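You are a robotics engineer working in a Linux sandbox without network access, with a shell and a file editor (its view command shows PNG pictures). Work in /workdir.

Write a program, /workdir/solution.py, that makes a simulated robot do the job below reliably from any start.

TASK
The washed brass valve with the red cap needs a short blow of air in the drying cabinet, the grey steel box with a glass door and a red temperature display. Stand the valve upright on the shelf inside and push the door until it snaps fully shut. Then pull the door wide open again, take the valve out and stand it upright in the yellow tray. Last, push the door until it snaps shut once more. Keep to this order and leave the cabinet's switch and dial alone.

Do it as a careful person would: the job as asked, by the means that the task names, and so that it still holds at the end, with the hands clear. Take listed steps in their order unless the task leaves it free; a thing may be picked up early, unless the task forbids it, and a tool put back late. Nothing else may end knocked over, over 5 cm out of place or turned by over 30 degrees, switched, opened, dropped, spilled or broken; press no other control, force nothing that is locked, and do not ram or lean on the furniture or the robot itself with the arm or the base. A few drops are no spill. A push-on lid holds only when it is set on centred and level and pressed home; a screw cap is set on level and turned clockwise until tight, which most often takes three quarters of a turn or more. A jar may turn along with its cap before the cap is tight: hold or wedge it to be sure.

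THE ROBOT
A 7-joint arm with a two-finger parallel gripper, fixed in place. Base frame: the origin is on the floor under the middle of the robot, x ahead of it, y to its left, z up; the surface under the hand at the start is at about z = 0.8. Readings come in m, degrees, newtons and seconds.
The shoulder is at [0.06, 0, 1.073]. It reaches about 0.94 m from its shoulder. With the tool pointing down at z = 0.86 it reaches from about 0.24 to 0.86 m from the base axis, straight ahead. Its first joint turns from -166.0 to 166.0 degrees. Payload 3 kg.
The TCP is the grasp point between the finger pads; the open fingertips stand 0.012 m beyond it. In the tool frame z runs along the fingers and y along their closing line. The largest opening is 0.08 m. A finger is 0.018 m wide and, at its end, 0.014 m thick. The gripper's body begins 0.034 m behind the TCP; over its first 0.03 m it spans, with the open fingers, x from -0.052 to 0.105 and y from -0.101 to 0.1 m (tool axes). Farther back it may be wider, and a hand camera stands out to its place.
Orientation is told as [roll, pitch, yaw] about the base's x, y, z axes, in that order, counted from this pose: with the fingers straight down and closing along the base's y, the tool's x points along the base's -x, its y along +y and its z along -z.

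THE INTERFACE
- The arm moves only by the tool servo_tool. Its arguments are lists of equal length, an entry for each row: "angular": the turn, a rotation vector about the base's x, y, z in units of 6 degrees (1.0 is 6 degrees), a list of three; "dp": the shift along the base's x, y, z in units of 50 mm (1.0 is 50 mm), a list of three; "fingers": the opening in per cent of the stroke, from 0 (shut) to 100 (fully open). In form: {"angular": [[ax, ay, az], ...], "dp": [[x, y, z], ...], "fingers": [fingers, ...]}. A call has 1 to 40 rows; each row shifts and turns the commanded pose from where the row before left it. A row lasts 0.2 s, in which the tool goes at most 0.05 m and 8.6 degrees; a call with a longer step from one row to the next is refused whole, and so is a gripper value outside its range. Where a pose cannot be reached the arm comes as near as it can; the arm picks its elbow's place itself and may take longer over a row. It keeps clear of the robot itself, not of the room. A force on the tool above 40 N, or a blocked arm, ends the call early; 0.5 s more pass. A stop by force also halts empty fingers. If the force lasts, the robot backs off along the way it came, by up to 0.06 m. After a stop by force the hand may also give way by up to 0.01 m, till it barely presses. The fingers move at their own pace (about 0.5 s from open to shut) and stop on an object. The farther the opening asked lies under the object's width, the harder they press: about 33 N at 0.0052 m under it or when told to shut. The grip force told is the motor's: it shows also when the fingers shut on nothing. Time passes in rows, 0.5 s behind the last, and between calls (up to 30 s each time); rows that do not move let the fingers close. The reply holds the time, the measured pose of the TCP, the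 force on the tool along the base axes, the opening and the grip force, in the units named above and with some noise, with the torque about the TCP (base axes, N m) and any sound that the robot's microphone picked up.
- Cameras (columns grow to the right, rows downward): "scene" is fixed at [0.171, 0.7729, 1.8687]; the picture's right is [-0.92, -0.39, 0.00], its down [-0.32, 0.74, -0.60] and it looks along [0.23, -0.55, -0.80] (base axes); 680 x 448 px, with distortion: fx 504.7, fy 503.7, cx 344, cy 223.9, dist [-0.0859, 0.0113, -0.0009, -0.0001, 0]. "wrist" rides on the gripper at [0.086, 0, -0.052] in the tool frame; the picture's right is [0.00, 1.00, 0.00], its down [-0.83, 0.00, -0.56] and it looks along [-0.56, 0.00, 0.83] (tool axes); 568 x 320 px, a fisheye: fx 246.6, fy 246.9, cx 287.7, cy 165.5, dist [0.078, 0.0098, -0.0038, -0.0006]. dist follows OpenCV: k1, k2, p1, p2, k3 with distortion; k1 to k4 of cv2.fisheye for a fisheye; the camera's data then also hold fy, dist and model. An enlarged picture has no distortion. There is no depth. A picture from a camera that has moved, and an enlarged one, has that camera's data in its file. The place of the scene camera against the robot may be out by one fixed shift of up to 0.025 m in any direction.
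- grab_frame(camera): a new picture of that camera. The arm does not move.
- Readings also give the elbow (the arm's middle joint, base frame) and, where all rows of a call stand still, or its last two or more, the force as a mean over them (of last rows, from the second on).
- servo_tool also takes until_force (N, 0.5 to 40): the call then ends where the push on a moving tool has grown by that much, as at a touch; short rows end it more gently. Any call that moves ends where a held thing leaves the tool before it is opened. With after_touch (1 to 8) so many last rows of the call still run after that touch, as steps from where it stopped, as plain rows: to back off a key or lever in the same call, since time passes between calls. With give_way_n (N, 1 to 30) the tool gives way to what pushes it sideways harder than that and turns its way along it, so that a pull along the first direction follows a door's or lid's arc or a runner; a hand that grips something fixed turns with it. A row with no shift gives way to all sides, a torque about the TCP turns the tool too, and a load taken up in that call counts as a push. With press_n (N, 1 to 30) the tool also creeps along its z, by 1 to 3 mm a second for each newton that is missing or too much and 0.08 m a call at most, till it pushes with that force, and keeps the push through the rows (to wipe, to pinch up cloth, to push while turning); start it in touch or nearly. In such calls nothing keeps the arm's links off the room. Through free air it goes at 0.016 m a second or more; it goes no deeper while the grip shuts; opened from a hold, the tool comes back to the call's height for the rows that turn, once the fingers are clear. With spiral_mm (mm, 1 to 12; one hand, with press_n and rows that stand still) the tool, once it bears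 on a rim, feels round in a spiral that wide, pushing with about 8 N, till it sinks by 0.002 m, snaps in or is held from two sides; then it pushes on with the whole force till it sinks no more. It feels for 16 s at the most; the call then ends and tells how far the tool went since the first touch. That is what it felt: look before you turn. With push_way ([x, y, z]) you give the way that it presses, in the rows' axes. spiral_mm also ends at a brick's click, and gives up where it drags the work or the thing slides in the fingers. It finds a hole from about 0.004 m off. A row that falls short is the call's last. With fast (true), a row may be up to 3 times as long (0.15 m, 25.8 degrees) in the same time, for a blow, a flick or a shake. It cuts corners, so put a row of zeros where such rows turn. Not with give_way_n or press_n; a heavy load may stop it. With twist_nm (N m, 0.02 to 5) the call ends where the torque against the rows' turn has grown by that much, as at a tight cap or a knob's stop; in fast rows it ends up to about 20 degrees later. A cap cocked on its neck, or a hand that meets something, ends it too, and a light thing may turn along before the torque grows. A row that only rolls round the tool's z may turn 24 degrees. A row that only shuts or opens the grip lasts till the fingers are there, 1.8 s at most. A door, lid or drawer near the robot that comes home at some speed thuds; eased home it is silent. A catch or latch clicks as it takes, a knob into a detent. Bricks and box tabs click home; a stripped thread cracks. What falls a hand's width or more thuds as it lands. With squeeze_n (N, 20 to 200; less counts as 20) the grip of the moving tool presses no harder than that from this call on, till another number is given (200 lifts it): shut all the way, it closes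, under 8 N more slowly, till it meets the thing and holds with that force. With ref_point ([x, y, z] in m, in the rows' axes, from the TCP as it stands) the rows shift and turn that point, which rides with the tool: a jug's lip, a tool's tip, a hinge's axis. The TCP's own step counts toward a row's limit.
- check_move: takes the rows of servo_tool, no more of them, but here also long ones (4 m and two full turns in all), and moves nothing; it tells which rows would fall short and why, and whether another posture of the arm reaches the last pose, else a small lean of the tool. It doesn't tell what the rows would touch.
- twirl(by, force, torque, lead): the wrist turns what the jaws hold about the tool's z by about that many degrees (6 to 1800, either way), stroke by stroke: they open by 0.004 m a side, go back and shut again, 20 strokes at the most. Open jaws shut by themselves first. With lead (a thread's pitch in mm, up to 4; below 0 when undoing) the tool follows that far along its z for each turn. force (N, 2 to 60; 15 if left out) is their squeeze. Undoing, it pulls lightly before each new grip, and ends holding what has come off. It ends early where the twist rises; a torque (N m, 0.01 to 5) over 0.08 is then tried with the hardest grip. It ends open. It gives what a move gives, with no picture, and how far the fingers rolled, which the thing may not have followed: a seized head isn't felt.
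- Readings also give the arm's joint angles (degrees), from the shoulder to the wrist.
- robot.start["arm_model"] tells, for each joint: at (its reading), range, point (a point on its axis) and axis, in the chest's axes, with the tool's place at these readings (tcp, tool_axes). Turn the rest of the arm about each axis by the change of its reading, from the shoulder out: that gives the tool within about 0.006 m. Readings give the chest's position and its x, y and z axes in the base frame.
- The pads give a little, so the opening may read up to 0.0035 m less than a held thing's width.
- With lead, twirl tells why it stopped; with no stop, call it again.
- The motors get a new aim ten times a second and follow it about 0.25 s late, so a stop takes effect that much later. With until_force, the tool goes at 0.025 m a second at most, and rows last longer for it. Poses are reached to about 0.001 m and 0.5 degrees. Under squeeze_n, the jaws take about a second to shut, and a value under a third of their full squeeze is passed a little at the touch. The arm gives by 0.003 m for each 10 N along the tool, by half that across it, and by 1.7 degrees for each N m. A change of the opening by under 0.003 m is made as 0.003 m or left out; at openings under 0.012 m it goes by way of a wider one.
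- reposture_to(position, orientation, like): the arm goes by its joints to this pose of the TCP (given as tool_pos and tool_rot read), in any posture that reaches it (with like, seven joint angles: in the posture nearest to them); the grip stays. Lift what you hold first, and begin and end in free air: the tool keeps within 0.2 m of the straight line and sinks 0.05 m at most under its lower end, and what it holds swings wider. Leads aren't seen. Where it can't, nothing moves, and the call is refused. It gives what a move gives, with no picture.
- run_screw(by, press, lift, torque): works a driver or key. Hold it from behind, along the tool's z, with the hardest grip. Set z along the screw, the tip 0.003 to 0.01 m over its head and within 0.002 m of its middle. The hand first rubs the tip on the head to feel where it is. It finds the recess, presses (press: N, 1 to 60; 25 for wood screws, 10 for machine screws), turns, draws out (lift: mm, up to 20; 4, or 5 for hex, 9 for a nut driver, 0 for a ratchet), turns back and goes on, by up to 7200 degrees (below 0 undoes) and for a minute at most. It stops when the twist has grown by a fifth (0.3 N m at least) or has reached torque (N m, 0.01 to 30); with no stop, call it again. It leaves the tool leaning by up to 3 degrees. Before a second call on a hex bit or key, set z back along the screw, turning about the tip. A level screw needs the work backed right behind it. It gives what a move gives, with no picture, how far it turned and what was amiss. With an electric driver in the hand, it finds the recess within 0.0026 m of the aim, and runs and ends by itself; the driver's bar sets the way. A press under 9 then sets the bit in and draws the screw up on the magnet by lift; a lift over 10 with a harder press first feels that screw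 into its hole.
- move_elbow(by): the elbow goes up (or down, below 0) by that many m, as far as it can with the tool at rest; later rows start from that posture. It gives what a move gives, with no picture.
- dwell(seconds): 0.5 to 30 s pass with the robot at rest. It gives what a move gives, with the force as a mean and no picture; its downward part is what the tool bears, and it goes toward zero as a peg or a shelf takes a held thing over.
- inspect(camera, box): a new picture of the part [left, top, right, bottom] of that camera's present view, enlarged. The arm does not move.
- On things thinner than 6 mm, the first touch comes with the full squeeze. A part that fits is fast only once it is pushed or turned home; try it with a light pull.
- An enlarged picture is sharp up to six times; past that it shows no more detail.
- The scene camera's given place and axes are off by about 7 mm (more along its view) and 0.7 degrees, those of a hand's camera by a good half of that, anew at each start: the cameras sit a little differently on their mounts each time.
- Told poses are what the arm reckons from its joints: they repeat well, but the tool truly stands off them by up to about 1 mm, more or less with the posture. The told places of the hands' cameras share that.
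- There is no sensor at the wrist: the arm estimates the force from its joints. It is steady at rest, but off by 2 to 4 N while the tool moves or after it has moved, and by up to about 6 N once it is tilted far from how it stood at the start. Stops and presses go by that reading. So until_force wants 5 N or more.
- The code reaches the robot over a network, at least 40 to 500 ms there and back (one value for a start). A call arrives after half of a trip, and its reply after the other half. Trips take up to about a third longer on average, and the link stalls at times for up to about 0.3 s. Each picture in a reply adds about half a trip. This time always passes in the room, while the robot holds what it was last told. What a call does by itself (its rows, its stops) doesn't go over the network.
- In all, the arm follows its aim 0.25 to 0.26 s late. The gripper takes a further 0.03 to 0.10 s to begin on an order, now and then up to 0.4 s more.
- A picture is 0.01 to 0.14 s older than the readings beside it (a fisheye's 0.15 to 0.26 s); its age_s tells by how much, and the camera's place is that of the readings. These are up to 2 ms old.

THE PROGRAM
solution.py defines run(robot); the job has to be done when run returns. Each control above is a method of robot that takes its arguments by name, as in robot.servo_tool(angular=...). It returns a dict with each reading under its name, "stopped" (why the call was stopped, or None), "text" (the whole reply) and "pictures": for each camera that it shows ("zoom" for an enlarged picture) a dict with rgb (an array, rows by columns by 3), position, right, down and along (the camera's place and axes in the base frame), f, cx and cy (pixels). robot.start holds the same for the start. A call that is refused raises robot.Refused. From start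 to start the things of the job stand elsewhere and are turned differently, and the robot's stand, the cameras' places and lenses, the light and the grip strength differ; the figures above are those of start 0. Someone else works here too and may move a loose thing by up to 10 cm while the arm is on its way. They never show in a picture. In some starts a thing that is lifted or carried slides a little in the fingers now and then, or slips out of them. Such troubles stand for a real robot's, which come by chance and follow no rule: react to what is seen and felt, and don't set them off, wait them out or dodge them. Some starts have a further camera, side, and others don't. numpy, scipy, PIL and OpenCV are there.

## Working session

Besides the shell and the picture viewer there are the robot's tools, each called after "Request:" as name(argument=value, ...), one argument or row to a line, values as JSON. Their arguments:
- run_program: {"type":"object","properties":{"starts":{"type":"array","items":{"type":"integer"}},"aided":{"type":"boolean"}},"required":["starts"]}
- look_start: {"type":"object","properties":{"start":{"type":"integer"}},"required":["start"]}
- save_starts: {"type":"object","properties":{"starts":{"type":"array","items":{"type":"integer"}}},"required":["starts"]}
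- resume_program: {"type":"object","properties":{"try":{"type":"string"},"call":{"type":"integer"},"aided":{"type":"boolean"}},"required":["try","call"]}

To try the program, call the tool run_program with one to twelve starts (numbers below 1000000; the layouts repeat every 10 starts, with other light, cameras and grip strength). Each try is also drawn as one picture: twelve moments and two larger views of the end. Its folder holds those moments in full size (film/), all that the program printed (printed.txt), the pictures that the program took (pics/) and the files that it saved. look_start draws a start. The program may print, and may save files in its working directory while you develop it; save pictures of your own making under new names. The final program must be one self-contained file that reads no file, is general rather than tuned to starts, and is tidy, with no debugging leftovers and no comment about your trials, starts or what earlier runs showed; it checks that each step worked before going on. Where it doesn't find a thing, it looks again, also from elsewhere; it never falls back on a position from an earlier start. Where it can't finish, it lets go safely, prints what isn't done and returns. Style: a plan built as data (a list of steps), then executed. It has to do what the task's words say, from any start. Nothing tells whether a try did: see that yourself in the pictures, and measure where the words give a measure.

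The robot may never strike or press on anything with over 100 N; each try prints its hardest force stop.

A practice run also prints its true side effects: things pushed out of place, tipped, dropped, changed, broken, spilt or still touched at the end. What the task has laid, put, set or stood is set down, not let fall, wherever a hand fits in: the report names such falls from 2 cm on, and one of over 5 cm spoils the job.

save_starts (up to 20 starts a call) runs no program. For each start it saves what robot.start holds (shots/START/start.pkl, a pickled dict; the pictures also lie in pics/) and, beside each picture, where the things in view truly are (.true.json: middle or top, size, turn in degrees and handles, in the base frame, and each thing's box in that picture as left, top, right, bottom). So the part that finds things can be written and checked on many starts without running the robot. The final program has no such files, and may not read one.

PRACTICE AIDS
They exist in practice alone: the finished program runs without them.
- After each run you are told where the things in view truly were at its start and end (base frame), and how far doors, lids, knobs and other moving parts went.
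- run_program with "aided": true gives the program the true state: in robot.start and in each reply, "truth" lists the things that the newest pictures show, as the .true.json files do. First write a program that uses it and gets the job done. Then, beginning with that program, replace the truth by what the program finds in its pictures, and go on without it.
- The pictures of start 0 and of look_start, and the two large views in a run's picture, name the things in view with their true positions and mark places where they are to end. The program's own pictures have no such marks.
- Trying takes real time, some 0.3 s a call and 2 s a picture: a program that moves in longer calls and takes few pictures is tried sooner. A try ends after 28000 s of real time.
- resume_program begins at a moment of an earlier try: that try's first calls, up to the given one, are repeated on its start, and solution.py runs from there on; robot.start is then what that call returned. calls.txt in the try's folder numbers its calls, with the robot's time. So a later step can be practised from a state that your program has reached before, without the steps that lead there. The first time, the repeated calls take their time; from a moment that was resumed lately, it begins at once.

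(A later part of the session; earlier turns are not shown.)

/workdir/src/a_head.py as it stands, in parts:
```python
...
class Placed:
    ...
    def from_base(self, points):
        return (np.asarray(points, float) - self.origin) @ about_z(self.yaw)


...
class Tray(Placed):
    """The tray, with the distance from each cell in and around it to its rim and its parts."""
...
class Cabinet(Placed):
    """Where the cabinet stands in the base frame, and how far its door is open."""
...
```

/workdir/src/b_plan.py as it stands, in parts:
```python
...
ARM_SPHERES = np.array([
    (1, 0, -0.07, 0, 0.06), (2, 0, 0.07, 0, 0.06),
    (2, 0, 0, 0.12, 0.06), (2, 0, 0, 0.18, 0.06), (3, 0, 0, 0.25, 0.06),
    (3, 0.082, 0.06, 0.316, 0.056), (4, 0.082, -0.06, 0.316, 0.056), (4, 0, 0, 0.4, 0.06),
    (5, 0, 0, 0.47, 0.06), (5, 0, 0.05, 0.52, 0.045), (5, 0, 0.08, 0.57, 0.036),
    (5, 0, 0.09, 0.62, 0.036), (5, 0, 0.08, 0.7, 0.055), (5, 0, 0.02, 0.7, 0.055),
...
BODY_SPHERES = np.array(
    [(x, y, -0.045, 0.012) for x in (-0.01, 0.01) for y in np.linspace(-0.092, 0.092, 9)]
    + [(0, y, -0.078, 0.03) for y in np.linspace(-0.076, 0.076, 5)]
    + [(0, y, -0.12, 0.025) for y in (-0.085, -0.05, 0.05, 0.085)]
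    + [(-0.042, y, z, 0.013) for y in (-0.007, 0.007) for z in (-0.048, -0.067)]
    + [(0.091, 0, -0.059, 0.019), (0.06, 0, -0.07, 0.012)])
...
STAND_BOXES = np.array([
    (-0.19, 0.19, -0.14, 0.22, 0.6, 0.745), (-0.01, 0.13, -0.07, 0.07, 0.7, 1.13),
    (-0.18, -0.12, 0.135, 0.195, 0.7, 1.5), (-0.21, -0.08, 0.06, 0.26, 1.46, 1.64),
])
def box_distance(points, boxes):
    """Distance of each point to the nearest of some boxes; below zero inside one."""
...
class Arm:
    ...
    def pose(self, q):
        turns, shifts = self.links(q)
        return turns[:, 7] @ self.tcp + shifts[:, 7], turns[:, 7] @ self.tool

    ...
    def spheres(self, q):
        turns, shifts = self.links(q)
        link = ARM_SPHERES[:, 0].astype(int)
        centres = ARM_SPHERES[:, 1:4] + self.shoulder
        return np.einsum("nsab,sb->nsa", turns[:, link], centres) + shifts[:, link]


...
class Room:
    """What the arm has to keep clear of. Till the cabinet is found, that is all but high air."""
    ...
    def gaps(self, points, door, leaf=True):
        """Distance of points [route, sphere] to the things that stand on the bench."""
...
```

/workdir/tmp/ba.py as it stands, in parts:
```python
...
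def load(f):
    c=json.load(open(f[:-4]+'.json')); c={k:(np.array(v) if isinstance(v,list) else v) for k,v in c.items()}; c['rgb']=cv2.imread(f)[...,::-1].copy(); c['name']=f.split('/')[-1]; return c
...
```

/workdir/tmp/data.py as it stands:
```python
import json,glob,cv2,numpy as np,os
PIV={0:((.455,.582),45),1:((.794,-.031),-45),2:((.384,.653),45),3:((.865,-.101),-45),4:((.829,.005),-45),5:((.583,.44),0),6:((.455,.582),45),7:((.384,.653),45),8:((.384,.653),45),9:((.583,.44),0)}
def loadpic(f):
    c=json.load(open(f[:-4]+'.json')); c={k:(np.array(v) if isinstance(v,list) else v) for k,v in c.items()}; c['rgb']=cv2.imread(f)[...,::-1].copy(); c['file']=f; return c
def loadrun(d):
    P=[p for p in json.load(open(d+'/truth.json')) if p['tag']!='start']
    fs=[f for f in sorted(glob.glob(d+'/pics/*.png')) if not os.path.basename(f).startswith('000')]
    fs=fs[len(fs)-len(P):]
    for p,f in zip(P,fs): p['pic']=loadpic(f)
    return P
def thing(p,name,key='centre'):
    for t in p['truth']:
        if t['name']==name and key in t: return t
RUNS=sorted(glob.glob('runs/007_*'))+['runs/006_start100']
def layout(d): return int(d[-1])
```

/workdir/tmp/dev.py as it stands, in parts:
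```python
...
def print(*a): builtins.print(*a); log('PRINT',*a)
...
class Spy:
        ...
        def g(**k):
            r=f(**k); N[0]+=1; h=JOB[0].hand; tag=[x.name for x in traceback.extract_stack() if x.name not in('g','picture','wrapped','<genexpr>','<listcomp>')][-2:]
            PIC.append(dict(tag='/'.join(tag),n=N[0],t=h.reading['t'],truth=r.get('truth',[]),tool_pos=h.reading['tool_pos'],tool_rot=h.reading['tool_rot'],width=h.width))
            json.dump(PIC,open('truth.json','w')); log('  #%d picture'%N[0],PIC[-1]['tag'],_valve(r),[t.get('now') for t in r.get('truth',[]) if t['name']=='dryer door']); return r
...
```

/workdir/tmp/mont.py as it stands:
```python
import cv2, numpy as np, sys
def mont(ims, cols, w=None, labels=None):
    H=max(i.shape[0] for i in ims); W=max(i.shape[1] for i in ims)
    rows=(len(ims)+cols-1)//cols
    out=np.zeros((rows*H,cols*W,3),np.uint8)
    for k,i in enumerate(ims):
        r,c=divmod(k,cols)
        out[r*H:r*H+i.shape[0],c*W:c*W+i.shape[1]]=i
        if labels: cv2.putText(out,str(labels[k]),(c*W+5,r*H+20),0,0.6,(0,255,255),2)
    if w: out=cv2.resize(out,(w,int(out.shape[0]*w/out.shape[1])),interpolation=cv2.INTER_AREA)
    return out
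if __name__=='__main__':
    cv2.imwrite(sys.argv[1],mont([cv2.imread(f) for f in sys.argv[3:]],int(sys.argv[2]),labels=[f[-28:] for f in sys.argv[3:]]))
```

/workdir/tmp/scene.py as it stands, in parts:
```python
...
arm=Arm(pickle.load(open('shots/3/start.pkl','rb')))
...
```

```bash
cd /workdir && grep -n "passed its limit" runs/011_start109/log.txt | cut -c1-250 | head -3; awk 'NR>=108 && NR<=176' runs/011_start109/log.txt | grep -v "route \['view'\]\|^> begin\|picture" | sed -e 's/, /,/g' -e 's/array//g' | cut -c1-200 | grep -v "w 0.0796\|w 0.08 "; python - <<'E'
exec(open('tmp/scene.py').read())
from mont import mont
P=json.load(open('runs/011_start109/truth.json')); fs=sorted(glob.glob('runs/011_start109/pics/*.png')); print(len(P),len(fs),fs[:2],fs[-1])
E
```

```text
1683:  #832 t 2035.3 [0.4978, 0.2146, 1.0178] [1.1, -17.3, 134.8] F [-0.4, -1.1, 3.0] w 0.0799 0.0 [61, -3, -40, 129, 15, 62, -122] V [0.474, 0.242, 0.817] tilt 91 cap [0.515, 0.202, 0.816] ['stops so far: 1, the hardest at 40 N', 'stopped: the force
1684:PRINT stand the valve in the tray: the arm did not reach a posture (the force on the tool passed its limit at 40 N (the readings are from after the stop); the commanded pose is now the measured one)
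  #56 t 512.6 [0.4394,0.0774,1.0842] [-29.0,18.5,53.4] F [0.8,0.4,0.2] w 0.0799 0.0 [71,-37,-39,146,-55,84,-1] V [0.537,0.042,0.817] tilt 91 cap [0.532,-0.015,0.816] 
  #57 t 514.4 [0.4262,0.0264,1.0924] [0.4,3.2,0.0] F [-0.5,-0.5,0.9] w 0.0799 0.1 [67,-54,-51,143,-37,83,38] V [0.537,0.042,0.817] tilt 91 cap [0.532,-0.015,0.816] 
      dbg ('cap',([-0.054,-0.453, 0.022]),([-0.1295,-0.9879, 0.0857]),3,0.92,1.05)
      dbg ('cap',([ 0.133,-0.759, 0.045]),([-0.5603, 0.7421, 0.3679]),3,0.22,3.14)
   valve centre [0.5362 0.0413 0.8165] cap [ 0.5286 -0.0162  0.8165] lean 90 local [-0.0489 -0.4113  0.017 ] way -98
> valve_routes shelf
   routes 1652 3.1s
  #59 t 520.2 [0.4686,0.1024,1.0154] [-35.0,25.3,82.3] F [1.4,-1.8,0.0] w 0.0799 0.1 [65,-29,-39,155,-75,58,-14] V [0.537,0.042,0.817] tilt 91 cap [0.532,-0.015,0.816] 
  #60 t 521.8 [0.5156,0.0841,0.9597] [0.2,63.0,142.8] F [1.4,0.2,-0.2] w 0.0799 0.1 [72,-8,-48,152,-100,57,-38] V [0.537,0.042,0.817] tilt 91 cap [0.532,-0.015,0.816] 
  #61 t 523.5 [0.5156,0.0842,0.9597] [0.1,63.0,142.7] F [1.3,0.2,-0.4] w 0.0 26.9 [72,-8,-48,152,-100,57,-38] V [0.537,0.042,0.817] tilt 91 cap [0.532,-0.015,0.816] 
   route ['view','ready','touch','rake','off'] score 3.62 gap 0.013 jr 21 [  70.   -7.  -45.  153. -100.   57.  -38.]
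   grip RAKE [-0.0391 -0.3773  0.042 ] h-38 p27 to [-0.0866 -0.3407  0.042 ]
> rake
      dbg ('there',0.29,1.0)
  #63 t 529.4 [0.5436,0.0625,0.861] [0.1,63.0,142.7] F [1.6,0.3,0.4] w 0.0 27.2 [67,21,-47,144,-107,41,-17] V [0.537,0.042,0.817] tilt 91 cap [0.532,-0.015,0.816] 
  #64 t 533.4 [0.5442,0.0632,0.848] [0.1,63.0,142.7] F [-0.4,0.0,0.8] w 0.0 27.4 [66,24,-45,143,-107,40,-14] V [0.537,0.042,0.817] tilt 91 cap [0.532,-0.015,0.816] ['stopped in row 17: the force on th
  #65 t 537.2 [0.4952,0.1,0.8478] [0.1,63.0,142.7] F [1.6,-0.3,-0.2] w 0.0 26.8 [72,19,-42,149,-100,46,-16] V [0.537,0.042,0.817] tilt 91 cap [0.533,-0.016,0.816] 
  #66 t 538.7 [0.496,0.0994,0.883] [0.1,62.9,142.7] F [0.8,0.4,0.0] w 0.0 27.7 [72,10,-44,151,-100,50,-22] V [0.537,0.042,0.817] tilt 91 cap [0.533,-0.016,0.816] 
> let_go
  #67 t 541.3 [0.4604,0.126,0.9059] [0.1,63.0,142.7] F [0.3,0.5,-0.8] w 0.0 27.3 [76,1,-40,155,-93,58,-27] V [0.537,0.042,0.817] tilt 91 cap [0.533,-0.016,0.816] 
  #68 t 545.2 [0.46,0.1269,0.9862] [0.1,62.9,142.7] F [2.6,-0.6,0.0] w 0.0 27.3 [76,-18,-39,158,-91,69,-41] V [0.537,0.042,0.817] tilt 91 cap [0.533,-0.016,0.816] 
> find_valve
  #69 t 547.4 [0.4444,0.0335,1.0783] [0.2,6.3,52.5] F [0.1,-0.4,1.1] w 0.0 27.1 [80,-57,-58,139,-46,89,-7] V [0.537,0.042,0.817] tilt 91 cap [0.533,-0.016,0.816] 
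  #70 t 549.1 [0.4441,0.0336,1.0784] [0.2,6.4,52.5] F [-1.2,-1.3,1.0] w 0.0799 0.0 [80,-57,-58,139,-46,90,-7] V [0.537,0.042,0.817] tilt 91 cap [0.533,-0.016,0.816] 
  #72 t 551.6 [0.4354,0.0981,1.1066] [-0.1,2.8,0.9] F [-0.4,-0.7,0.1] w 0.0799 0.0 [69,-42,-46,139,-28,77,39] V [0.537,0.042,0.817] tilt 91 cap [0.533,-0.016,0.816] 
  #73 t 553.4 [0.4438,0.1673,1.0784] [-0.1,6.2,-52.6] F [-1.2,-2.1,1.2] w 0.0799 0.1 [52,-25,-29,140,-6,64,82] V [0.537,0.042,0.817] tilt 91 cap [0.533,-0.016,0.816] 
  #75 t 555.5 [0.3982,0.1288,1.1218] [1.1,3.2,-25.3] F [0.2,-1.6,1.4] w 0.0799 0.0 [71,-48,-41,142,-26,79,71] V [0.537,0.042,0.817] tilt 91 cap [0.533,-0.016,0.816] 
  #76 t 556.8 [0.3877,0.0994,1.0921] [-0.2,3.6,0.3] F [0.2,-1.8,1.8] w 0.0799 0.1 [84,-65,-52,145,-42,90,57] V [0.537,0.042,0.817] tilt 91 cap [0.533,-0.016,0.816] 
      dbg ('cap',([-0.053,-0.453, 0.02 ]),([-0.0853,-0.9936, 0.0744]),3,0.88,1.2)
   valve centre [0.535  0.0412 0.8165] cap [ 0.5301 -0.0165  0.8165] lean 90 local [-0.0494 -0.4114  0.017 ] way -95
> valve_routes shelf
   routes 1498 2.9s
  #78 t 567.9 [0.4556,0.0942,1.0019] [-37.0,21.3,84.8] F [0.9,0.0,1.1] w 0.0799 0.1 [74,-40,-50,160,-87,62,-10] V [0.537,0.042,0.817] tilt 91 cap [0.533,-0.016,0.816] 
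  #79 t 569.4 [0.5078,0.0236,0.9593] [0.6,63.1,145.6] F [1.8,0.0,0.3] w 0.0799 0.0 [71,-18,-57,159,-115,59,-40] V [0.537,0.042,0.817] tilt 91 cap [0.533,-0.016,0.816] 
  #80 t 571.0 [0.5077,0.0233,0.9594] [0.2,63.1,145.2] F [1.5,-0.5,1.8] w 0.0 24.0 [70,-18,-57,159,-114,59,-40] V [0.537,0.042,0.817] tilt 91 cap [0.533,-0.016,0.816] 
   route ['view','ready','touch','rake','off'] score 4.14 gap 0.010 jr 14 [  74.  -21.  -61.  159. -115.   61.  -41.]
   grip RAKE [-0.0464 -0.4368  0.042 ] h-35 p27 to [-0.1201 -0.3851  0.042 ]
> rake
      dbg ('there',0.0,0.0)
  #82 t 576.8 [0.5371,0.0037,0.8612] [0.3,63.1,145.3] F [0.7,0.9,0.9] w 0.0 24.4 [68,22,-55,147,-122,37,-7] V [0.537,0.042,0.817] tilt 91 cap [0.533,-0.016,0.816] 
  #83 t 581.1 [0.5376,0.003,0.8465] [0.3,63.1,145.3] F [0.8,0.8,2.4] w 0.0 24.1 [66,25,-53,146,-123,37,-4] V [0.537,0.042,0.817] tilt 91 cap [0.533,-0.016,0.816] ['stopped in row 18: the force on the 
  #84 t 586.4 [0.4636,0.0544,0.846] [-0.1,62.7,144.9] F [1.8,-0.8,0.8] w 0.0 24.1 [76,15,-51,157,-112,46,-9] V [0.523,0.058,0.817] tilt 91 cap [0.488,0.012,0.816] 
  #85 t 587.8 [0.4636,0.054,0.8807] [0.0,62.7,145.0] F [1.1,0.0,-0.8] w 0.0 24.6 [77,2,-54,160,-111,53,-19] V [0.523,0.058,0.817] tilt 91 cap [0.488,0.012,0.816] 
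> let_go
  #86 t 590.5 [0.4271,0.0794,0.9041] [-0.1,62.7,144.8] F [2.0,-0.9,-0.3] w 0.0 24.3 [82,-11,-52,166,-104,64,-26] V [0.523,0.058,0.817] tilt 91 cap [0.488,0.012,0.816] 
  #87 t 594.3 [0.4268,0.0789,0.9836] [-0.1,62.7,144.8] F [1.3,-0.2,-0.6] w 0.0 24.3 [74,-34,-43,168,-100,75,-44] V [0.523,0.058,0.817] tilt 91 cap [0.488,0.012,0.816] 
> find_valve
  #88 t 596.8 [0.4125,-0.0128,1.0786] [0.1,6.4,52.5] F [-1.0,-1.5,1.8] w 0.0 24.0 [70,-63,-54,144,-47,93,-10] V [0.523,0.058,0.817] tilt 91 cap [0.488,0.012,0.816] 
  #89 t 598.6 [0.4124,-0.0126,1.0785] [0.0,6.5,52.6] F [-1.5,-1.7,1.6] w 0.0799 0.0 [70,-63,-54,144,-47,93,-10] V [0.523,0.058,0.817] tilt 91 cap [0.488,0.012,0.816] 
420 421 ['runs/011_start109/pics/1001_wrist.png', 'runs/011_start109/pics/1003_wrist.png'] runs/011_start109/pics/998_wrist.png
```

```bash
cd /workdir && sed -n 1676,1688p runs/011_start109/log.txt | sed -e 's/, /,/g' | cut -c1-175; cat > tmp/t.py <<'E'
exec(open('tmp/scene.py').read())
from mont import mont
d='runs/011_start109'
S=pickle.load(open(glob.glob(d+'/state_*_survey.pkl')[-1],'rb')); room=Room(Cabinet(*S['cabinet']),Tray(*S['tray'][:2],S['tray'][2].astype(float))); c=room.cabinet
q=np.radians([[61,-3,-40,129,15,62,-122]]); pos,ax=arm.pose(q); print(pos,c.from_base(pos),c.door)
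Sp=arm.spheres(q); print(np.c_[c.from_base(Sp[0]),room.gaps(Sp,np.array([100.]))[0]-ARM_SPHERES[:,4],box_distance(Sp[0],STAND_BOXES)-ARM_SPHERES[:,4]])
B=pos[:,None]+BODY_SPHERES[:,:3]@ax.transpose(0,2,1); g=room.gaps(B,np.array([100.]))[0]-BODY_SPHERES[:,3]; print(g.min(),g.argmin(),c.from_base(B[0,g.argmin()]))
E
python tmp/t.py; sed -i 's|fs=\[f for f in sorted(glob.glob(d+./pics/\*.png.))|fs=[f for f in sorted(glob.glob(d+"/pics/*.png"),key=lambda f:(int(os.path.basename(f).split("_")[0]),f))|' tmp/data.py; grep -n "fs=" tmp/data.py
```

```text
      dbg ('there',1.0,0.45)
PRINT Looking for the valve again: the valve is no longer where it was.
> let_go
  #830 t 2031.5 [0.5097,0.2057,0.9863] [-0.1,-15.1,133.9] F [-1.3,-1.0,1.5] w 0.0799 0.2 [62,0,-41,131,17,56,-124] V [0.474,0.242,0.817] tilt 91 cap [0.515,0.202,0.816] 
  #831 t 2034.0 [0.5056,0.2049,1.0134] [1.4,-16.3,133.4] F [-0.4,-1.5,-0.7] w 0.0799 0.0 [61,-2,-40,128,15,62,-121] V [0.474,0.242,0.817] tilt 91 cap [0.515,0.202,0.816] ['sto
> find_valve
> begin
  #832 t 2035.3 [0.4978,0.2146,1.0178] [1.1,-17.3,134.8] F [-0.4,-1.1,3.0] w 0.0799 0.0 [61,-3,-40,129,15,62,-122] V [0.474,0.242,0.817] tilt 91 cap [0.515,0.202,0.816] ['stop
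PRINT stand the valve in the tray: the arm did not reach a posture (the force on the tool passed its limit at 40 N (the readings are from after the stop); the commanded pose i
> let_go
  #833 t 2036.8 [0.4955,0.2125,1.0203] [2.5,-17.7,134.7] F [-1.5,0.1,1.7] w 0.0799 0.0 [61,-3,-40,128,15,64,-121] V [0.474,0.242,0.817] tilt 91 cap [0.515,0.202,0.816] ['stops
  #834 t 2038.3 [0.4918,0.2115,1.024] [4.3,-18.9,134.2] F [-0.5,-0.5,1.2] w 0.0799 0.1 [60,-2,-39,127,15,68,-121] V [0.474,0.242,0.817] tilt 91 cap [0.515,0.202,0.816] ['stops
> stand_valve tray
[[0.499 0.21  1.016]] [[-0.084 -0.229  0.217]] 97.5
[[-0.462 -0.473  0.274  0.291 -0.069]
 [-0.585 -0.405  0.274  0.416 -0.069]
 [-0.526 -0.444  0.394  0.413  0.003]
 [-0.528 -0.447  0.453  0.451  0.063]
 [-0.53  -0.45   0.523  0.492  0.133]
 [-0.476 -0.368  0.595  0.438  0.142]
 [-0.433 -0.48   0.591  0.448  0.205]
 [-0.345 -0.383  0.608  0.378  0.238]
 [-0.293 -0.361  0.567  0.311  0.225]
 [-0.266 -0.299  0.549  0.295  0.251]
 [-0.235 -0.255  0.526  0.266  0.278]
 [-0.2   -0.23   0.499  0.221  0.298]
 [-0.139 -0.215  0.448  0.124  0.314]
 [-0.127 -0.272  0.434  0.107  0.301]
 [-0.029 -0.279  0.458  0.058  0.402]
 [-0.039 -0.27   0.415  0.028  0.384]
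 [-0.047 -0.262  0.376  0.019  0.375]
 [-0.055 -0.255  0.343  0.025  0.367]]
-0.00958746261894703 23 [ 0.002 -0.193  0.33 ]
7:    fs=[f for f in sorted(glob.glob(d+"/pics/*.png"),key=lambda f:(int(os.path.basename(f).split("_")[0]),f)) if not os.path.basename(f).startswith('000')]
8:    fs=fs[len(fs)-len(P):]
```

```bash
cd /workdir && wc -l src/* && cat src/a_head.py src/b_plan.py
```

```text
  155 src/a_head.py
  392 src/b_plan.py
  278 src/c_routes.py
  120 src/d_hand.py
  253 src/e_see.py
  198 src/f_valve.py
   82 src/g_tray.py
  447 src/h_job.py
 1925 total
"""Dry the brass valve in the drying cabinet and stand it in the yellow tray.

The wrist camera finds the cabinet, its door, the valve and the tray. For each step a
family of routes is played through on a model of the arm and the room, and the one with
the most room to spare is driven. The job itself is the list PLAN at the end of the file.

Lengths are in metres and angles in degrees. The cabinet frame has its origin on the bench
under the door's hinge, x into the cabinet, y to the left of it and z up.
"""
from dataclasses import dataclass, field, replace
from itertools import chain, combinations, product

import cv2
import numpy as np
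from scipy.ndimage import (binary_opening, distance_transform_edt, gaussian_filter1d, label,
                           map_coordinates)
from scipy.optimize import least_squares
from scipy.sparse.csgraph import dijkstra
from scipy.spatial.transform import Rotation

UP = np.array([0.0, 0.0, 1.0])
BENCH_Z = 0.8                # rough height of the bench, refined from the pictures
TRAVEL_Z = 1.33              # the hand changes posture at this height, over everything

# The cabinet, in its own frame; boxes are (x0, x1, y0, y1, z0, z1).
FRONT_X = 0.017
SHELF_Z = 0.086
SHELF_MIDDLE_Y = -0.18
BENCH_EDGE_X = -0.263
CABINET_BOXES = np.array([
    (FRONT_X, 0.32, -0.025, 0.0, 0.0, 0.36),        # left wall
    (0.015, 0.32, -0.49, -0.335, 0.0, 0.36),        # right wall and control panel
    (FRONT_X, 0.32, -0.36, 0.0, 0.335, 0.36),       # roof
    (0.28, 0.32, -0.36, 0.0, 0.0, 0.36),            # back wall
    (-0.022, FRONT_X, -0.455, -0.397, 0.07, 0.24),  # switch and dial, with a margin
])
FLOOR_BOXES = np.array([
    (BENCH_EDGE_X, 0.6, -2.0, 2.0, -0.15, 0.0),     # bench
    (FRONT_X, 0.32, -0.36, 0.0, 0.0, 0.026),        # sill
    (0.037, 0.32, -0.36, 0.0, 0.0, SHELF_Z),        # shelf
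])
NEIGHBOUR_BOXES = np.array([
    (0.0, 0.6, 0.08, 1.0, 0.0, 0.3),                # the back of the bench holds other gear
    (0.14, 0.6, -1.05, -0.49, 0.0, 0.12),
    (0.0, 0.6, -2.0, -1.05, 0.0, 0.3),
])

# The door, in a frame that turns with it: along from the hinge, outward, up.
DOOR_INSIDE, DOOR_TOP = -0.016, 0.355
HANDLE_ALONG, HANDLE_OUT = 0.338, 0.039
DOOR_BOXES = np.array([
    (0.0, 0.36, DOOR_INSIDE, 0.0, 0.007, DOOR_TOP),
    (0.332, 0.344, 0.0, 0.044, 0.12, 0.24),         # handle
])

# The valve, measured from its foot.
VALVE_HEIGHT = 0.116
CAP_HEIGHT, CAP_RADIUS = 0.1, 0.017
BARREL_WIDTH = 0.03
GRIP_HEIGHT, GRIP_DEPTH = 0.071, 0.003    # the valve's axis stands this far beyond the TCP

# The tray, and the corners of the grid that holds what lies in it.
TRAY_HALF = np.array([0.23, 0.11])
TRAY_FLOOR_Z, TRAY_RIM_Z, TRAY_PARTS_Z = 0.004, 0.025, 0.07
TRAY_GRID, CELL = np.array([(-0.26, -0.14, 0.005), (0.26, 0.14, 0.11)]), 0.005

OPEN, SHUT = 0.08, 0.0
# The hand's camera in the tool frame: its place, and its right, down and along as columns.
CAMERA_PLACE = np.array([0.086, 0.0, -0.052])
CAMERA_AXES = np.array([[0.0, -0.826, -0.563], [1.0, 0.0, 0.0], [0.0, -0.563, 0.826]])


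class Trouble(Exception):
    """A step did not work out."""


def about_z(angle):
    c, s = np.cos(np.radians(angle)), np.sin(np.radians(angle))
    return np.array([[c, -s, 0.0], [s, c, 0.0], [0.0, 0.0, 1.0]])


def level(heading):
    """The level unit vector with this heading."""
    return about_z(heading)[:, 0]


def unit(vectors):
    return vectors / (np.linalg.norm(vectors, axis=-1, keepdims=True) + 1e-12)


def heading_of(vector):
    return np.degrees(np.arctan2(vector[1], vector[0]))


def wrap(angle):
    return (angle + 180.0) % 360.0 - 180.0


def frame_along(z, across):
    """Axes, as columns, with this z and with x as near as can be to the other vector."""
    y = unit(np.cross(z, across))
    return np.array([np.cross(y, z), y, z]).T


@dataclass
class Valve:
    """Where the valve is: the middle of its foot and the way from there to its cap."""
    foot: np.ndarray
    axis: np.ndarray = field(default_factory=UP.copy)

    def at(self, height):
        return self.foot + height * self.axis

    @property
    def lean(self):
        return np.degrees(np.arccos(min(self.axis[2], 1.0)))


@dataclass
class Placed:
    """A level frame on the bench."""
    origin: np.ndarray
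    yaw: float

    def to_base(self, points):
        return np.asarray(points, float) @ about_z(self.yaw).T + self.origin

    def from_base(self, points):
        return (np.asarray(points, float) - self.origin) @ about_z(self.yaw)


@dataclass
class Tray(Placed):
    """The tray, with the distance from each cell in and around it to its rim and its parts."""
    distances: np.ndarray = None

    def gaps(self, points):
        cells = (self.from_base(points) - TRAY_GRID[0]) / CELL
        nearest = np.clip(np.rint(cells), 0, np.array(self.distances.shape) - 1)
        beyond = CELL * np.linalg.norm(cells - nearest, axis=-1)
        return np.hypot(self.distances[tuple(np.moveaxis(nearest.astype(int), -1, 0))], beyond) - CELL / 2


@dataclass
class Cabinet(Placed):
    """Where the cabinet stands in the base frame, and how far its door is open."""
    door: float = 0.0

    def on_door(self, points, door):
        """Base-frame places of (along, outward, up) points with the door at this angle."""
        c, s = np.cos(np.radians(door)), np.sin(np.radians(door))
        axes = np.array([[-s, -c, 0.0], [-c, s, 0.0], [0.0, 0.0, 1.0]])
        return self.to_base(np.asarray(points, float) @ axes)


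# ---------------------------------------------------------------- the arm and its routes

# A waypoint is a row of numbers. Heading and pitch give the way the fingers point (pitch 90
# is straight down); with roll 180 the camera rides on top of the hand, with roll 0 under it.
# A valve in the hand is held at the height HELD, and is upright when the pitch equals SLANT.
HEADING, PITCH, ROLL, OPENING, DOOR, CONTACT, SLANT, HELD = range(3, 11)
FREE, AT_DOOR, AT_VALVE, CARRYING = range(4)


def waypoint(position, heading, pitch, roll, opening, door, contact=FREE):
    return np.array([*position, heading, pitch, roll, opening, door, contact, 0.0, 0.0], float)


def changed(point, shift=0.0, **columns):
    """A copy of a waypoint, shifted and with some of its columns replaced."""
    names = {"z": 2, "heading": HEADING, "pitch": PITCH, "opening": OPENING, "contact": CONTACT,
             "slant": SLANT, "held": HELD}
    point = point.copy()
    point[:3] += shift
    for name, value in columns.items():
        point[names[name]] = value
    return point


def held_axis(points):
    """The way from the held valve's foot to its cap, for one waypoint or an array of them."""
    heading, lean = np.radians(points[..., HEADING]), np.radians(points[..., PITCH] - points[..., SLANT])
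    return np.stack([np.cos(heading) * np.sin(lean), np.sin(heading) * np.sin(lean), np.cos(lean)], -1)


def tool_axes(points):
    """The tool's x, y and z as matrix columns, for one waypoint or an array of them."""
    heading, pitch, roll = (np.radians(points[..., k]) for k in (HEADING, PITCH, ROLL))
    z = np.stack([np.cos(heading) * np.cos(pitch), np.sin(heading) * np.cos(pitch),
                  -np.sin(pitch)], -1)
    left = np.stack([-np.sin(heading), np.cos(heading), np.zeros_like(heading)], -1)
    y = np.cos(roll)[..., None] * left - np.sin(roll)[..., None] * np.cross(left, z)
    return np.stack([np.cross(y, z), y, z], -1)


def held_valve(point):
    """The valve as the hand holds it at this waypoint."""
    axis = held_axis(point)
    return Valve(point[:3] + GRIP_DEPTH * tool_axes(point)[:, 2] - point[HELD] * axis, axis)


def backed(point, distance, **columns):
    """A waypoint drawn back along the fingers."""
    return changed(point, -distance * tool_axes(point)[:, 2], **columns)


def steps_between(a, b, length, angle):
    change = b - a
    turn = np.linalg.norm(change[..., HEADING:OPENING], axis=-1)
    shift = np.linalg.norm(change[..., :3], axis=-1)
    return max(1, int(np.ceil(np.max(np.maximum(shift / length, turn / angle)) - 1e-6)))


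def rotation_vectors(matrices):
    return Rotation.from_matrix(matrices).as_rotvec()


# Spheres (x, y, z, radius) that cover the arm when all joints read zero, from the shoulder,
# each with the number of joints that move it.
ARM_SPHERES = np.array([
    (1, 0, -0.07, 0, 0.06), (2, 0, 0.07, 0, 0.06),
    (2, 0, 0, 0.12, 0.06), (2, 0, 0, 0.18, 0.06), (3, 0, 0, 0.25, 0.06),
    (3, 0.082, 0.06, 0.316, 0.056), (4, 0.082, -0.06, 0.316, 0.056), (4, 0, 0, 0.4, 0.06),
    (5, 0, 0, 0.47, 0.06), (5, 0, 0.05, 0.52, 0.045), (5, 0, 0.08, 0.57, 0.036),
    (5, 0, 0.09, 0.62, 0.036), (5, 0, 0.08, 0.7, 0.055), (5, 0, 0.02, 0.7, 0.055),
    (6, -0.088, 0, 0.655, 0.05), (6, -0.088, 0, 0.7, 0.05), (6, -0.088, 0, 0.74, 0.047),
    (7, -0.088, 0, 0.775, 0.047),
])
WRIST_SPHERES = 6            # the last ones of ARM_SPHERES, which can reach the robot's stand
# Spheres in the tool frame: the gripper's body, the boxes on it and the camera.
BODY_SPHERES = np.array(
    [(x, y, -0.045, 0.012) for x in (-0.01, 0.01) for y in np.linspace(-0.092, 0.092, 9)]
    + [(0, y, -0.078, 0.03) for y in np.linspace(-0.076, 0.076, 5)]
    + [(0, y, -0.12, 0.025) for y in (-0.085, -0.05, 0.05, 0.085)]
    + [(-0.042, y, z, 0.013) for y in (-0.007, 0.007) for z in (-0.048, -0.067)]
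    + [(0.091, 0, -0.059, 0.019), (0.06, 0, -0.07, 0.012)])
# Spheres on the fingers: side, distance from the pad's face, z and radius.
FINGER_SPHERES = np.array([(side, *sphere) for side in (-1, 1)
                           for sphere in ((0.006, 0.003, 0.011), (0.018, -0.022, 0.012))])
# The robot's own stand as boxes in the base frame: plate, column, mast and the mast's head.
STAND_BOXES = np.array([
    (-0.19, 0.19, -0.14, 0.22, 0.6, 0.745), (-0.01, 0.13, -0.07, 0.07, 0.7, 1.13),
    (-0.18, -0.12, 0.135, 0.195, 0.7, 1.5), (-0.21, -0.08, 0.06, 0.26, 1.46, 1.64),
])


def box_distance(points, boxes):
    """Distance of each point to the nearest of some boxes; below zero inside one."""
    nearest = np.full(points.shape[:-1], np.inf, np.float32)
    x, y, z = (np.ascontiguousarray(points[..., k], np.float32) for k in range(3))
    for x0, x1, y0, y1, z0, z1 in boxes.astype(np.float32):
        a, b, c = np.maximum(x0 - x, x - x1), np.maximum(y0 - y, y - y1), np.maximum(z0 - z, z - z1)
        outside = np.sqrt(np.maximum(a, 0) ** 2 + np.maximum(b, 0) ** 2 + np.maximum(c, 0) ** 2)
        nearest = np.minimum(nearest, outside + np.minimum(np.maximum(np.maximum(a, b), c), 0))
    return nearest


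class Arm:
    """Kinematics of the arm, for many postures at once. Joint angles are in radians here."""

    def __init__(self, start):
        model = start["arm_model"]
        chest = np.array(start["chest position"])
        self.limits = np.radians(model["range"])
        self.points = np.array(model["point"]) + chest
        self.axes = np.array(model["axis"])
        self.axes /= np.linalg.norm(self.axes, axis=1, keepdims=True)
        self.tcp, self.tool = np.array(model["tcp"]) + chest, np.array(model["tool_axes"]).T
        self.shoulder = self.points[0].copy()
        turns, shifts = self.links(-np.radians([model["at"]]))
        self.tcp, self.tool = turns[0, 7] @ self.tcp + shifts[0, 7], turns[0, 7] @ self.tool
        self.points = np.einsum("jab,jb->ja", turns[0, :7], self.points) + shifts[0, :7]
        self.axes = np.einsum("jab,jb->ja", turns[0, :7], self.axes)

    def links(self, q):
        """The turn and shift of each link against the posture that the model holds."""
        turns, shifts = np.empty((len(q), 8, 3, 3)), np.zeros((len(q), 8, 3))
        turns[:, 0] = np.eye(3)
        for j, (point, axis) in enumerate(zip(self.points, self.axes)):
            cross = np.cross(np.eye(3), axis)
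            angle = q[:, j, None, None]
            turn = np.eye(3) + np.sin(angle) * cross + (1 - np.cos(angle)) * (cross @ cross)
            turns[:, j + 1] = turns[:, j] @ turn
            shifts[:, j + 1] = shifts[:, j] + (turns[:, j] - turns[:, j + 1]) @ point
        return turns, shifts

    def pose(self, q):
        turns, shifts = self.links(q)
        return turns[:, 7] @ self.tcp + shifts[:, 7], turns[:, 7] @ self.tool

    def follow(self, q, position, axes, rounds=3):
        """Go to the poses with the least joint motion, as the servo does; also tell the miss."""
        for done in range(rounds + 1):
            turns, shifts = self.links(q)
            tcp = turns[:, 7] @ self.tcp + shifts[:, 7]
            now = turns[:, 7] @ self.tool
            error = np.c_[position - tcp, np.cross(now, axes, axis=1).sum(2) / 2]
            if done == rounds:
                return q, np.linalg.norm(error * [1, 1, 1, 0.2, 0.2, 0.2], axis=1)
            points = np.einsum("njab,jb->nja", turns[:, :7], self.points) + shifts[:, :7]
            spins = np.einsum("njab,jb->nja", turns[:, :7], self.axes)
            jacobian = np.concatenate([np.cross(spins, tcp[:, None] - points), spins], 2)
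            normal = jacobian.transpose(0, 2, 1) @ jacobian + 1e-4 * np.eye(6)
            step = (jacobian @ np.linalg.solve(normal, error[..., None]))[..., 0]
            q = q + np.clip(step, -0.3, 0.3)

    def postures(self, points, rng):
        """A posture for each waypoint, found from a random guess with the elbow up."""
        position, axes = points[:, :3], tool_axes(points)
        bearing = np.arctan2(*(position - 0.2 * axes[:, :, 2] - self.shoulder).T[1::-1])
        swing = np.radians(rng.uniform(-85, 85, len(points)))
        q = np.radians(rng.uniform([0, -50, 0, 90, -140, 20, 0], [0, 20, 0, 140, 140, 110, 0],
                                   (len(points), 7)))
        q[:, 0], q[:, 2] = bearing + swing, -swing
        middle = self.limits.mean(1)
        for _ in range(4):
            twist = self.pose(q)[1].transpose(0, 2, 1) @ axes
            q[:, 6] += np.arctan2(twist[:, 1, 0] - twist[:, 0, 1], twist[:, 0, 0] + twist[:, 1, 1])
            q, miss = self.follow(q, position, axes, 4)
            q = (q - middle + np.pi) % (2 * np.pi) + middle - np.pi
        return q, miss

    def joint_room(self, q):
        """Degrees left to the nearest joint limit, or to a stretched elbow."""
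        room = np.minimum(q - self.limits[:, 0], self.limits[:, 1] - q).min(1)
        return np.minimum(np.degrees(room), np.degrees(q[:, 3]) - 30)

    def spheres(self, q):
        turns, shifts = self.links(q)
        link = ARM_SPHERES[:, 0].astype(int)
        centres = ARM_SPHERES[:, 1:4] + self.shoulder
        return np.einsum("nsab,sb->nsa", turns[:, link], centres) + shifts[:, link]


@dataclass
class Room:
    """What the arm has to keep clear of. Till the cabinet is found, that is all but high air."""
    cabinet: Cabinet = None
    tray: Tray = None
    valve: Valve = None
    mishaps: list = field(default_factory=list)     # waypoints where something went wrong

    def misgivings(self, corners):
        """A cost for routes [corner, route] that come near the waypoints of mishaps."""
        cost = np.zeros(corners.shape[1])
        for mishap in self.mishaps:
            change = corners - mishap
            apart = ((change[..., :3] ** 2).sum(-1) / 0.025 ** 2
                     + (wrap(change[..., HEADING:OPENING]) ** 2).sum(-1) / 25 ** 2)
            cost += np.exp(-apart.min(0))
        return cost

    def gaps(self, points, door, leaf=True):
        """Distance of points [route, sphere] to the things that stand on the bench."""
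        if self.cabinet is None:
            aside = np.hypot(points[..., 0] - 0.06, points[..., 1])
            return np.maximum(points[..., 2] - (BENCH_Z + 0.38), 0.3 - aside)
        local = self.cabinet.from_base(points)
        c, s = np.cos(np.radians(door))[:, None], np.sin(np.radians(door))[:, None]
        x, y, z = local[..., 0], local[..., 1], local[..., 2]
        on_door = np.stack([-s * x - c * y, s * y - c * x, z], -1)
        to_door = np.where(np.reshape(leaf, (-1, 1)), box_distance(on_door, DOOR_BOXES), np.inf)
        gap = np.minimum(box_distance(local, np.r_[CABINET_BOXES, NEIGHBOUR_BOXES]), to_door)
        return gap if self.tray is None else np.minimum(gap, self.tray.gaps(points))

    def floor_gaps(self, points):
        if self.cabinet is None:
            return np.full(points.shape[:-1], np.inf)
        return box_distance(self.cabinet.from_base(points), FLOOR_BOXES)

    def valve_gaps(self, points, contact):
        """Distance of points [route, sphere] to the valve, as long as it is not in the hand."""
        if self.valve is None:
            return np.full(points.shape[:-1], np.inf)
        heights = np.clip((points - self.valve.foot) @ self.valve.axis, 0.012, 0.104)
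        gap = np.linalg.norm(points - self.valve.at(heights[..., None]), axis=-1) - 0.018
        return np.where(contact[:, None] < AT_VALVE, gap, np.inf)

    def hand_clearance(self, points, axes):
        """The least gap between the things and the hand, with what it carries.

        Gaps that are known closely, such as that from the fingers to the bench, count for more.
        """
        door, contact = points[:, DOOR], points[:, CONTACT]
        body = points[:, None, :3] + BODY_SPHERES[:, :3] @ axes.transpose(0, 2, 1)
        spread = (FINGER_SPHERES[:, 1] + points[:, OPENING, None] / 2) * FINGER_SPHERES[:, 0]
        fingers = (points[:, None, :3] + spread[..., None] * axes[:, None, :, 1]
                   + FINGER_SPHERES[:, 2, None] * axes[:, None, :, 2])
        body_size, finger_size = BODY_SPHERES[:, 3], FINGER_SPHERES[:, 3]
        at_door = contact == AT_DOOR
        leeway = 0.015 * at_door + 0.006 * (contact == AT_VALVE)
        gaps = [np.minimum(self.gaps(body, door), self.floor_gaps(body)) - body_size,
                box_distance(body, STAND_BOXES) - body_size - 0.02,
                2.5 * (self.valve_gaps(body, contact) - body_size),
                self.gaps(fingers, door, ~at_door) - finger_size + leeway[:, None],
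                4 * (self.floor_gaps(fingers) - finger_size),
                2.5 * (self.valve_gaps(fingers, contact) - finger_size)]
        if (contact == CARRYING).any():
            along = np.array([0.02, 0.058, 0.096]) - points[:, HELD, None]
            load = points[:, None, :3] + along[..., None] * held_axis(points)[:, None]
            gap = np.minimum(self.gaps(load, door), self.floor_gaps(load)) - 0.021
            gaps.append(np.where(contact[:, None] == CARRYING, 1.5 * gap, np.inf))
        return np.concatenate(gaps, 1).min(1)

    def arm_clearance(self, spheres, points):
        """The least gap between the arm's links and the things or the robot's stand."""
        links, wrist = spheres[:, 2:], spheres[:, -WRIST_SPHERES:]
        gap = np.minimum(self.gaps(links, points[:, DOOR]), self.floor_gaps(links))
        gap = np.minimum(gap, self.valve_gaps(links, points[:, CONTACT]))
        gap = np.minimum(gap, box_distance(links, STAND_BOXES[2:]) - 0.015) - ARM_SPHERES[2:, 4]
        stand = box_distance(wrist, STAND_BOXES) - ARM_SPHERES[-WRIST_SPHERES:, 4] - 0.015
        return np.minimum(gap.min(1), stand.min(1))


@dataclass
class Route:
    """Named legs, each a list of waypoints, and the posture to begin them in, if one is set."""
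    legs: dict
    cost: float = 0.0
    posture: np.ndarray = None
    score: float = 0.0

    def __getitem__(self, name):
        return self.legs[name]

    def points(self):
        return np.array([point for leg in self.legs.values() for point in leg])


LEAST_GAP, LEAST_JOINT_ROOM = 0.004, 4.0


def crowding(gap):
    return np.exp(-np.minimum(gap, 0.2) / 0.012)


def rank_routes(arm, room, routes, step=0.03, most=250, tries=4000):
    """Those of the routes that can be driven, best first. All must have as many waypoints.

    A route without a posture to begin in is tried in several, and may come back more than once.
    """
    if not routes:
        return []
    corners = np.array([route.points() for route in routes]).transpose(1, 0, 2)
    path = [corners[0]]
    for a, b in zip(corners, corners[1:]):
        count = steps_between(a, b, step, 330 * step)
        for share in np.arange(1, count + 1) / count:
            path.append(a + share * (b - a))
            path[-1][:, CONTACT] = b[:, CONTACT]

    rng = np.random.default_rng(0)
    alive = np.arange(len(routes))
    hand_gaps = np.zeros((len(routes), len(path)))
    for k in rng.permutation(len(path)):
        points = path[k][alive]
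        axes = tool_axes(points)
        hand_gaps[alive, k] = room.hand_clearance(points, axes)
        reach = np.linalg.norm(points[:, :3] - 0.207 * axes[:, :, 2] - arm.shoulder, axis=1)
        alive = alive[(hand_gaps[alive, k] > LEAST_GAP) & (reach > 0.17) & (reach < 0.805)]
        if not len(alive):
            return []
    own = np.array([route.cost for route in routes]) + room.misgivings(corners)

    if routes[0].posture is None:
        promise = own[alive] + crowding(hand_gaps[alive]).max(1)
        alive = alive[np.argsort(promise + rng.random(len(alive)))[:most]]
        alive = np.repeat(alive, tries // len(alive))
        q, _ = arm.postures(path[0][alive], rng)
    else:
        q = np.radians([routes[k].posture for k in alive])
    first, _ = arm.follow(q, path[0][alive, :3], tool_axes(path[0][alive]))
    q = first
    tally = np.tile([np.inf, np.inf, 0.0, 0.0], (len(alive), 1))   # gap, joint room, strain, jump
    for k, points in enumerate(path):
        points = points[alive]
        before = q
        q, miss = arm.follow(q, points[:, :3], tool_axes(points), 2)
        gap = np.minimum(room.arm_clearance(arm.spheres(q), points), hand_gaps[alive, k])
        joint_room = arm.joint_room(q)
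        tally[:, :2] = np.minimum(tally[:, :2], np.c_[gap, joint_room])
        tally[:, 2] += crowding(gap) + np.exp(-np.maximum(joint_room, 0) / 12)
        tally[:, 3] = np.maximum(tally[:, 3], np.abs(q - before).max(1))
        good = (miss < 0.002) & (gap > LEAST_GAP) & (joint_room > LEAST_JOINT_ROOM)
        alive, q, first, tally = alive[good], q[good], first[good], tally[good]
        if not len(alive):
            return []
    gap, joint_room, strain, jump = tally.T
    scores = (own[alive] + 1.5 * crowding(gap) + np.exp(-joint_room / 12) + 2 * strain / len(path)
              + np.maximum(jump - 0.25, 0))
    out = [Route(routes[alive[k]].legs, own[alive[k]], np.degrees(first[k]), scores[k])
            for k in np.argsort(scores)]
    for r, k in zip(out, np.argsort(scores)): r.gap, r.joint_room = gap[k], joint_room[k]  # DEV
    return out


def joint_path(arm, room, first, last, opening):
    """Postures that lead from one to the other well clear of everything, or None."""
    ends = np.radians([first, last])
    door = room.cabinet.door if room.cabinet else 0.0

    def clearance(q):
        position, axes = arm.pose(q)
        points = np.tile(waypoint(UP, 0, 0, 0, opening, door), (len(q), 1))
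        points[:, :3] = position
        spheres = arm.spheres(q)
        hand = position[:, None] + BODY_SPHERES[:, :3] @ axes.transpose(0, 2, 1)
        hand = np.concatenate([hand, position[:, None]], 1)
        own = np.linalg.norm(hand[:, :, None] - spheres[:, None, :-WRIST_SPHERES], axis=-1)
        return np.array([room.hand_clearance(points, axes),
                         room.arm_clearance(spheres, points), own.min((1, 2)) - 0.06,
                         hand[..., 2].min(1) - BENCH_Z - 0.15, position[:, 0] + 0.1])

    at_ends = clearance(ends)[:, None] - 0.004

    def free(q):
        apart = np.abs(q[:, None] - ends).max(2)
        return (clearance(q) > np.minimum((at_ends + 0.06 * apart).min(2), 0.04)).all(0)

    rng = np.random.default_rng(1)
    for spread in (0.5, 0.8, 1.1):
        nodes = ends[0] + rng.uniform(-0.2, 1.2, (600, 1)).clip(0, 1) * (ends[1] - ends[0])
        nodes += rng.normal(0, spread, nodes.shape) * rng.uniform(0.3, 1, (600, 1))
        nodes = nodes[arm.joint_room(nodes) > 8]
        nodes = np.r_[ends, nodes[free(nodes)][:200]]
        weights = [1.5, 2, 1.2, 1.2, 0.7, 0.7, 0.4]
        lengths = np.linalg.norm((nodes[:, None] - nodes) * weights, axis=2) + 0.1
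        checked = set()
        for _ in range(500):
            before = dijkstra(lengths, indices=1, return_predecessors=True)[1]
            if before[0] < 0:
                break
            stops = [0]
            while stops[-1] != 1:
                stops.append(before[stops[-1]])
            for a, b in zip(stops, stops[1:]):
                if (a, b) not in checked:
                    count = int(np.abs(nodes[a] - nodes[b]).max() / 0.04) + 2
                    if not free(np.linspace(nodes[a], nodes[b], count)).all():
                        lengths[a, b] = lengths[b, a] = 0
                        break
                    checked.add((a, b))
            else:
                return np.degrees(nodes[stops])
    return None
```

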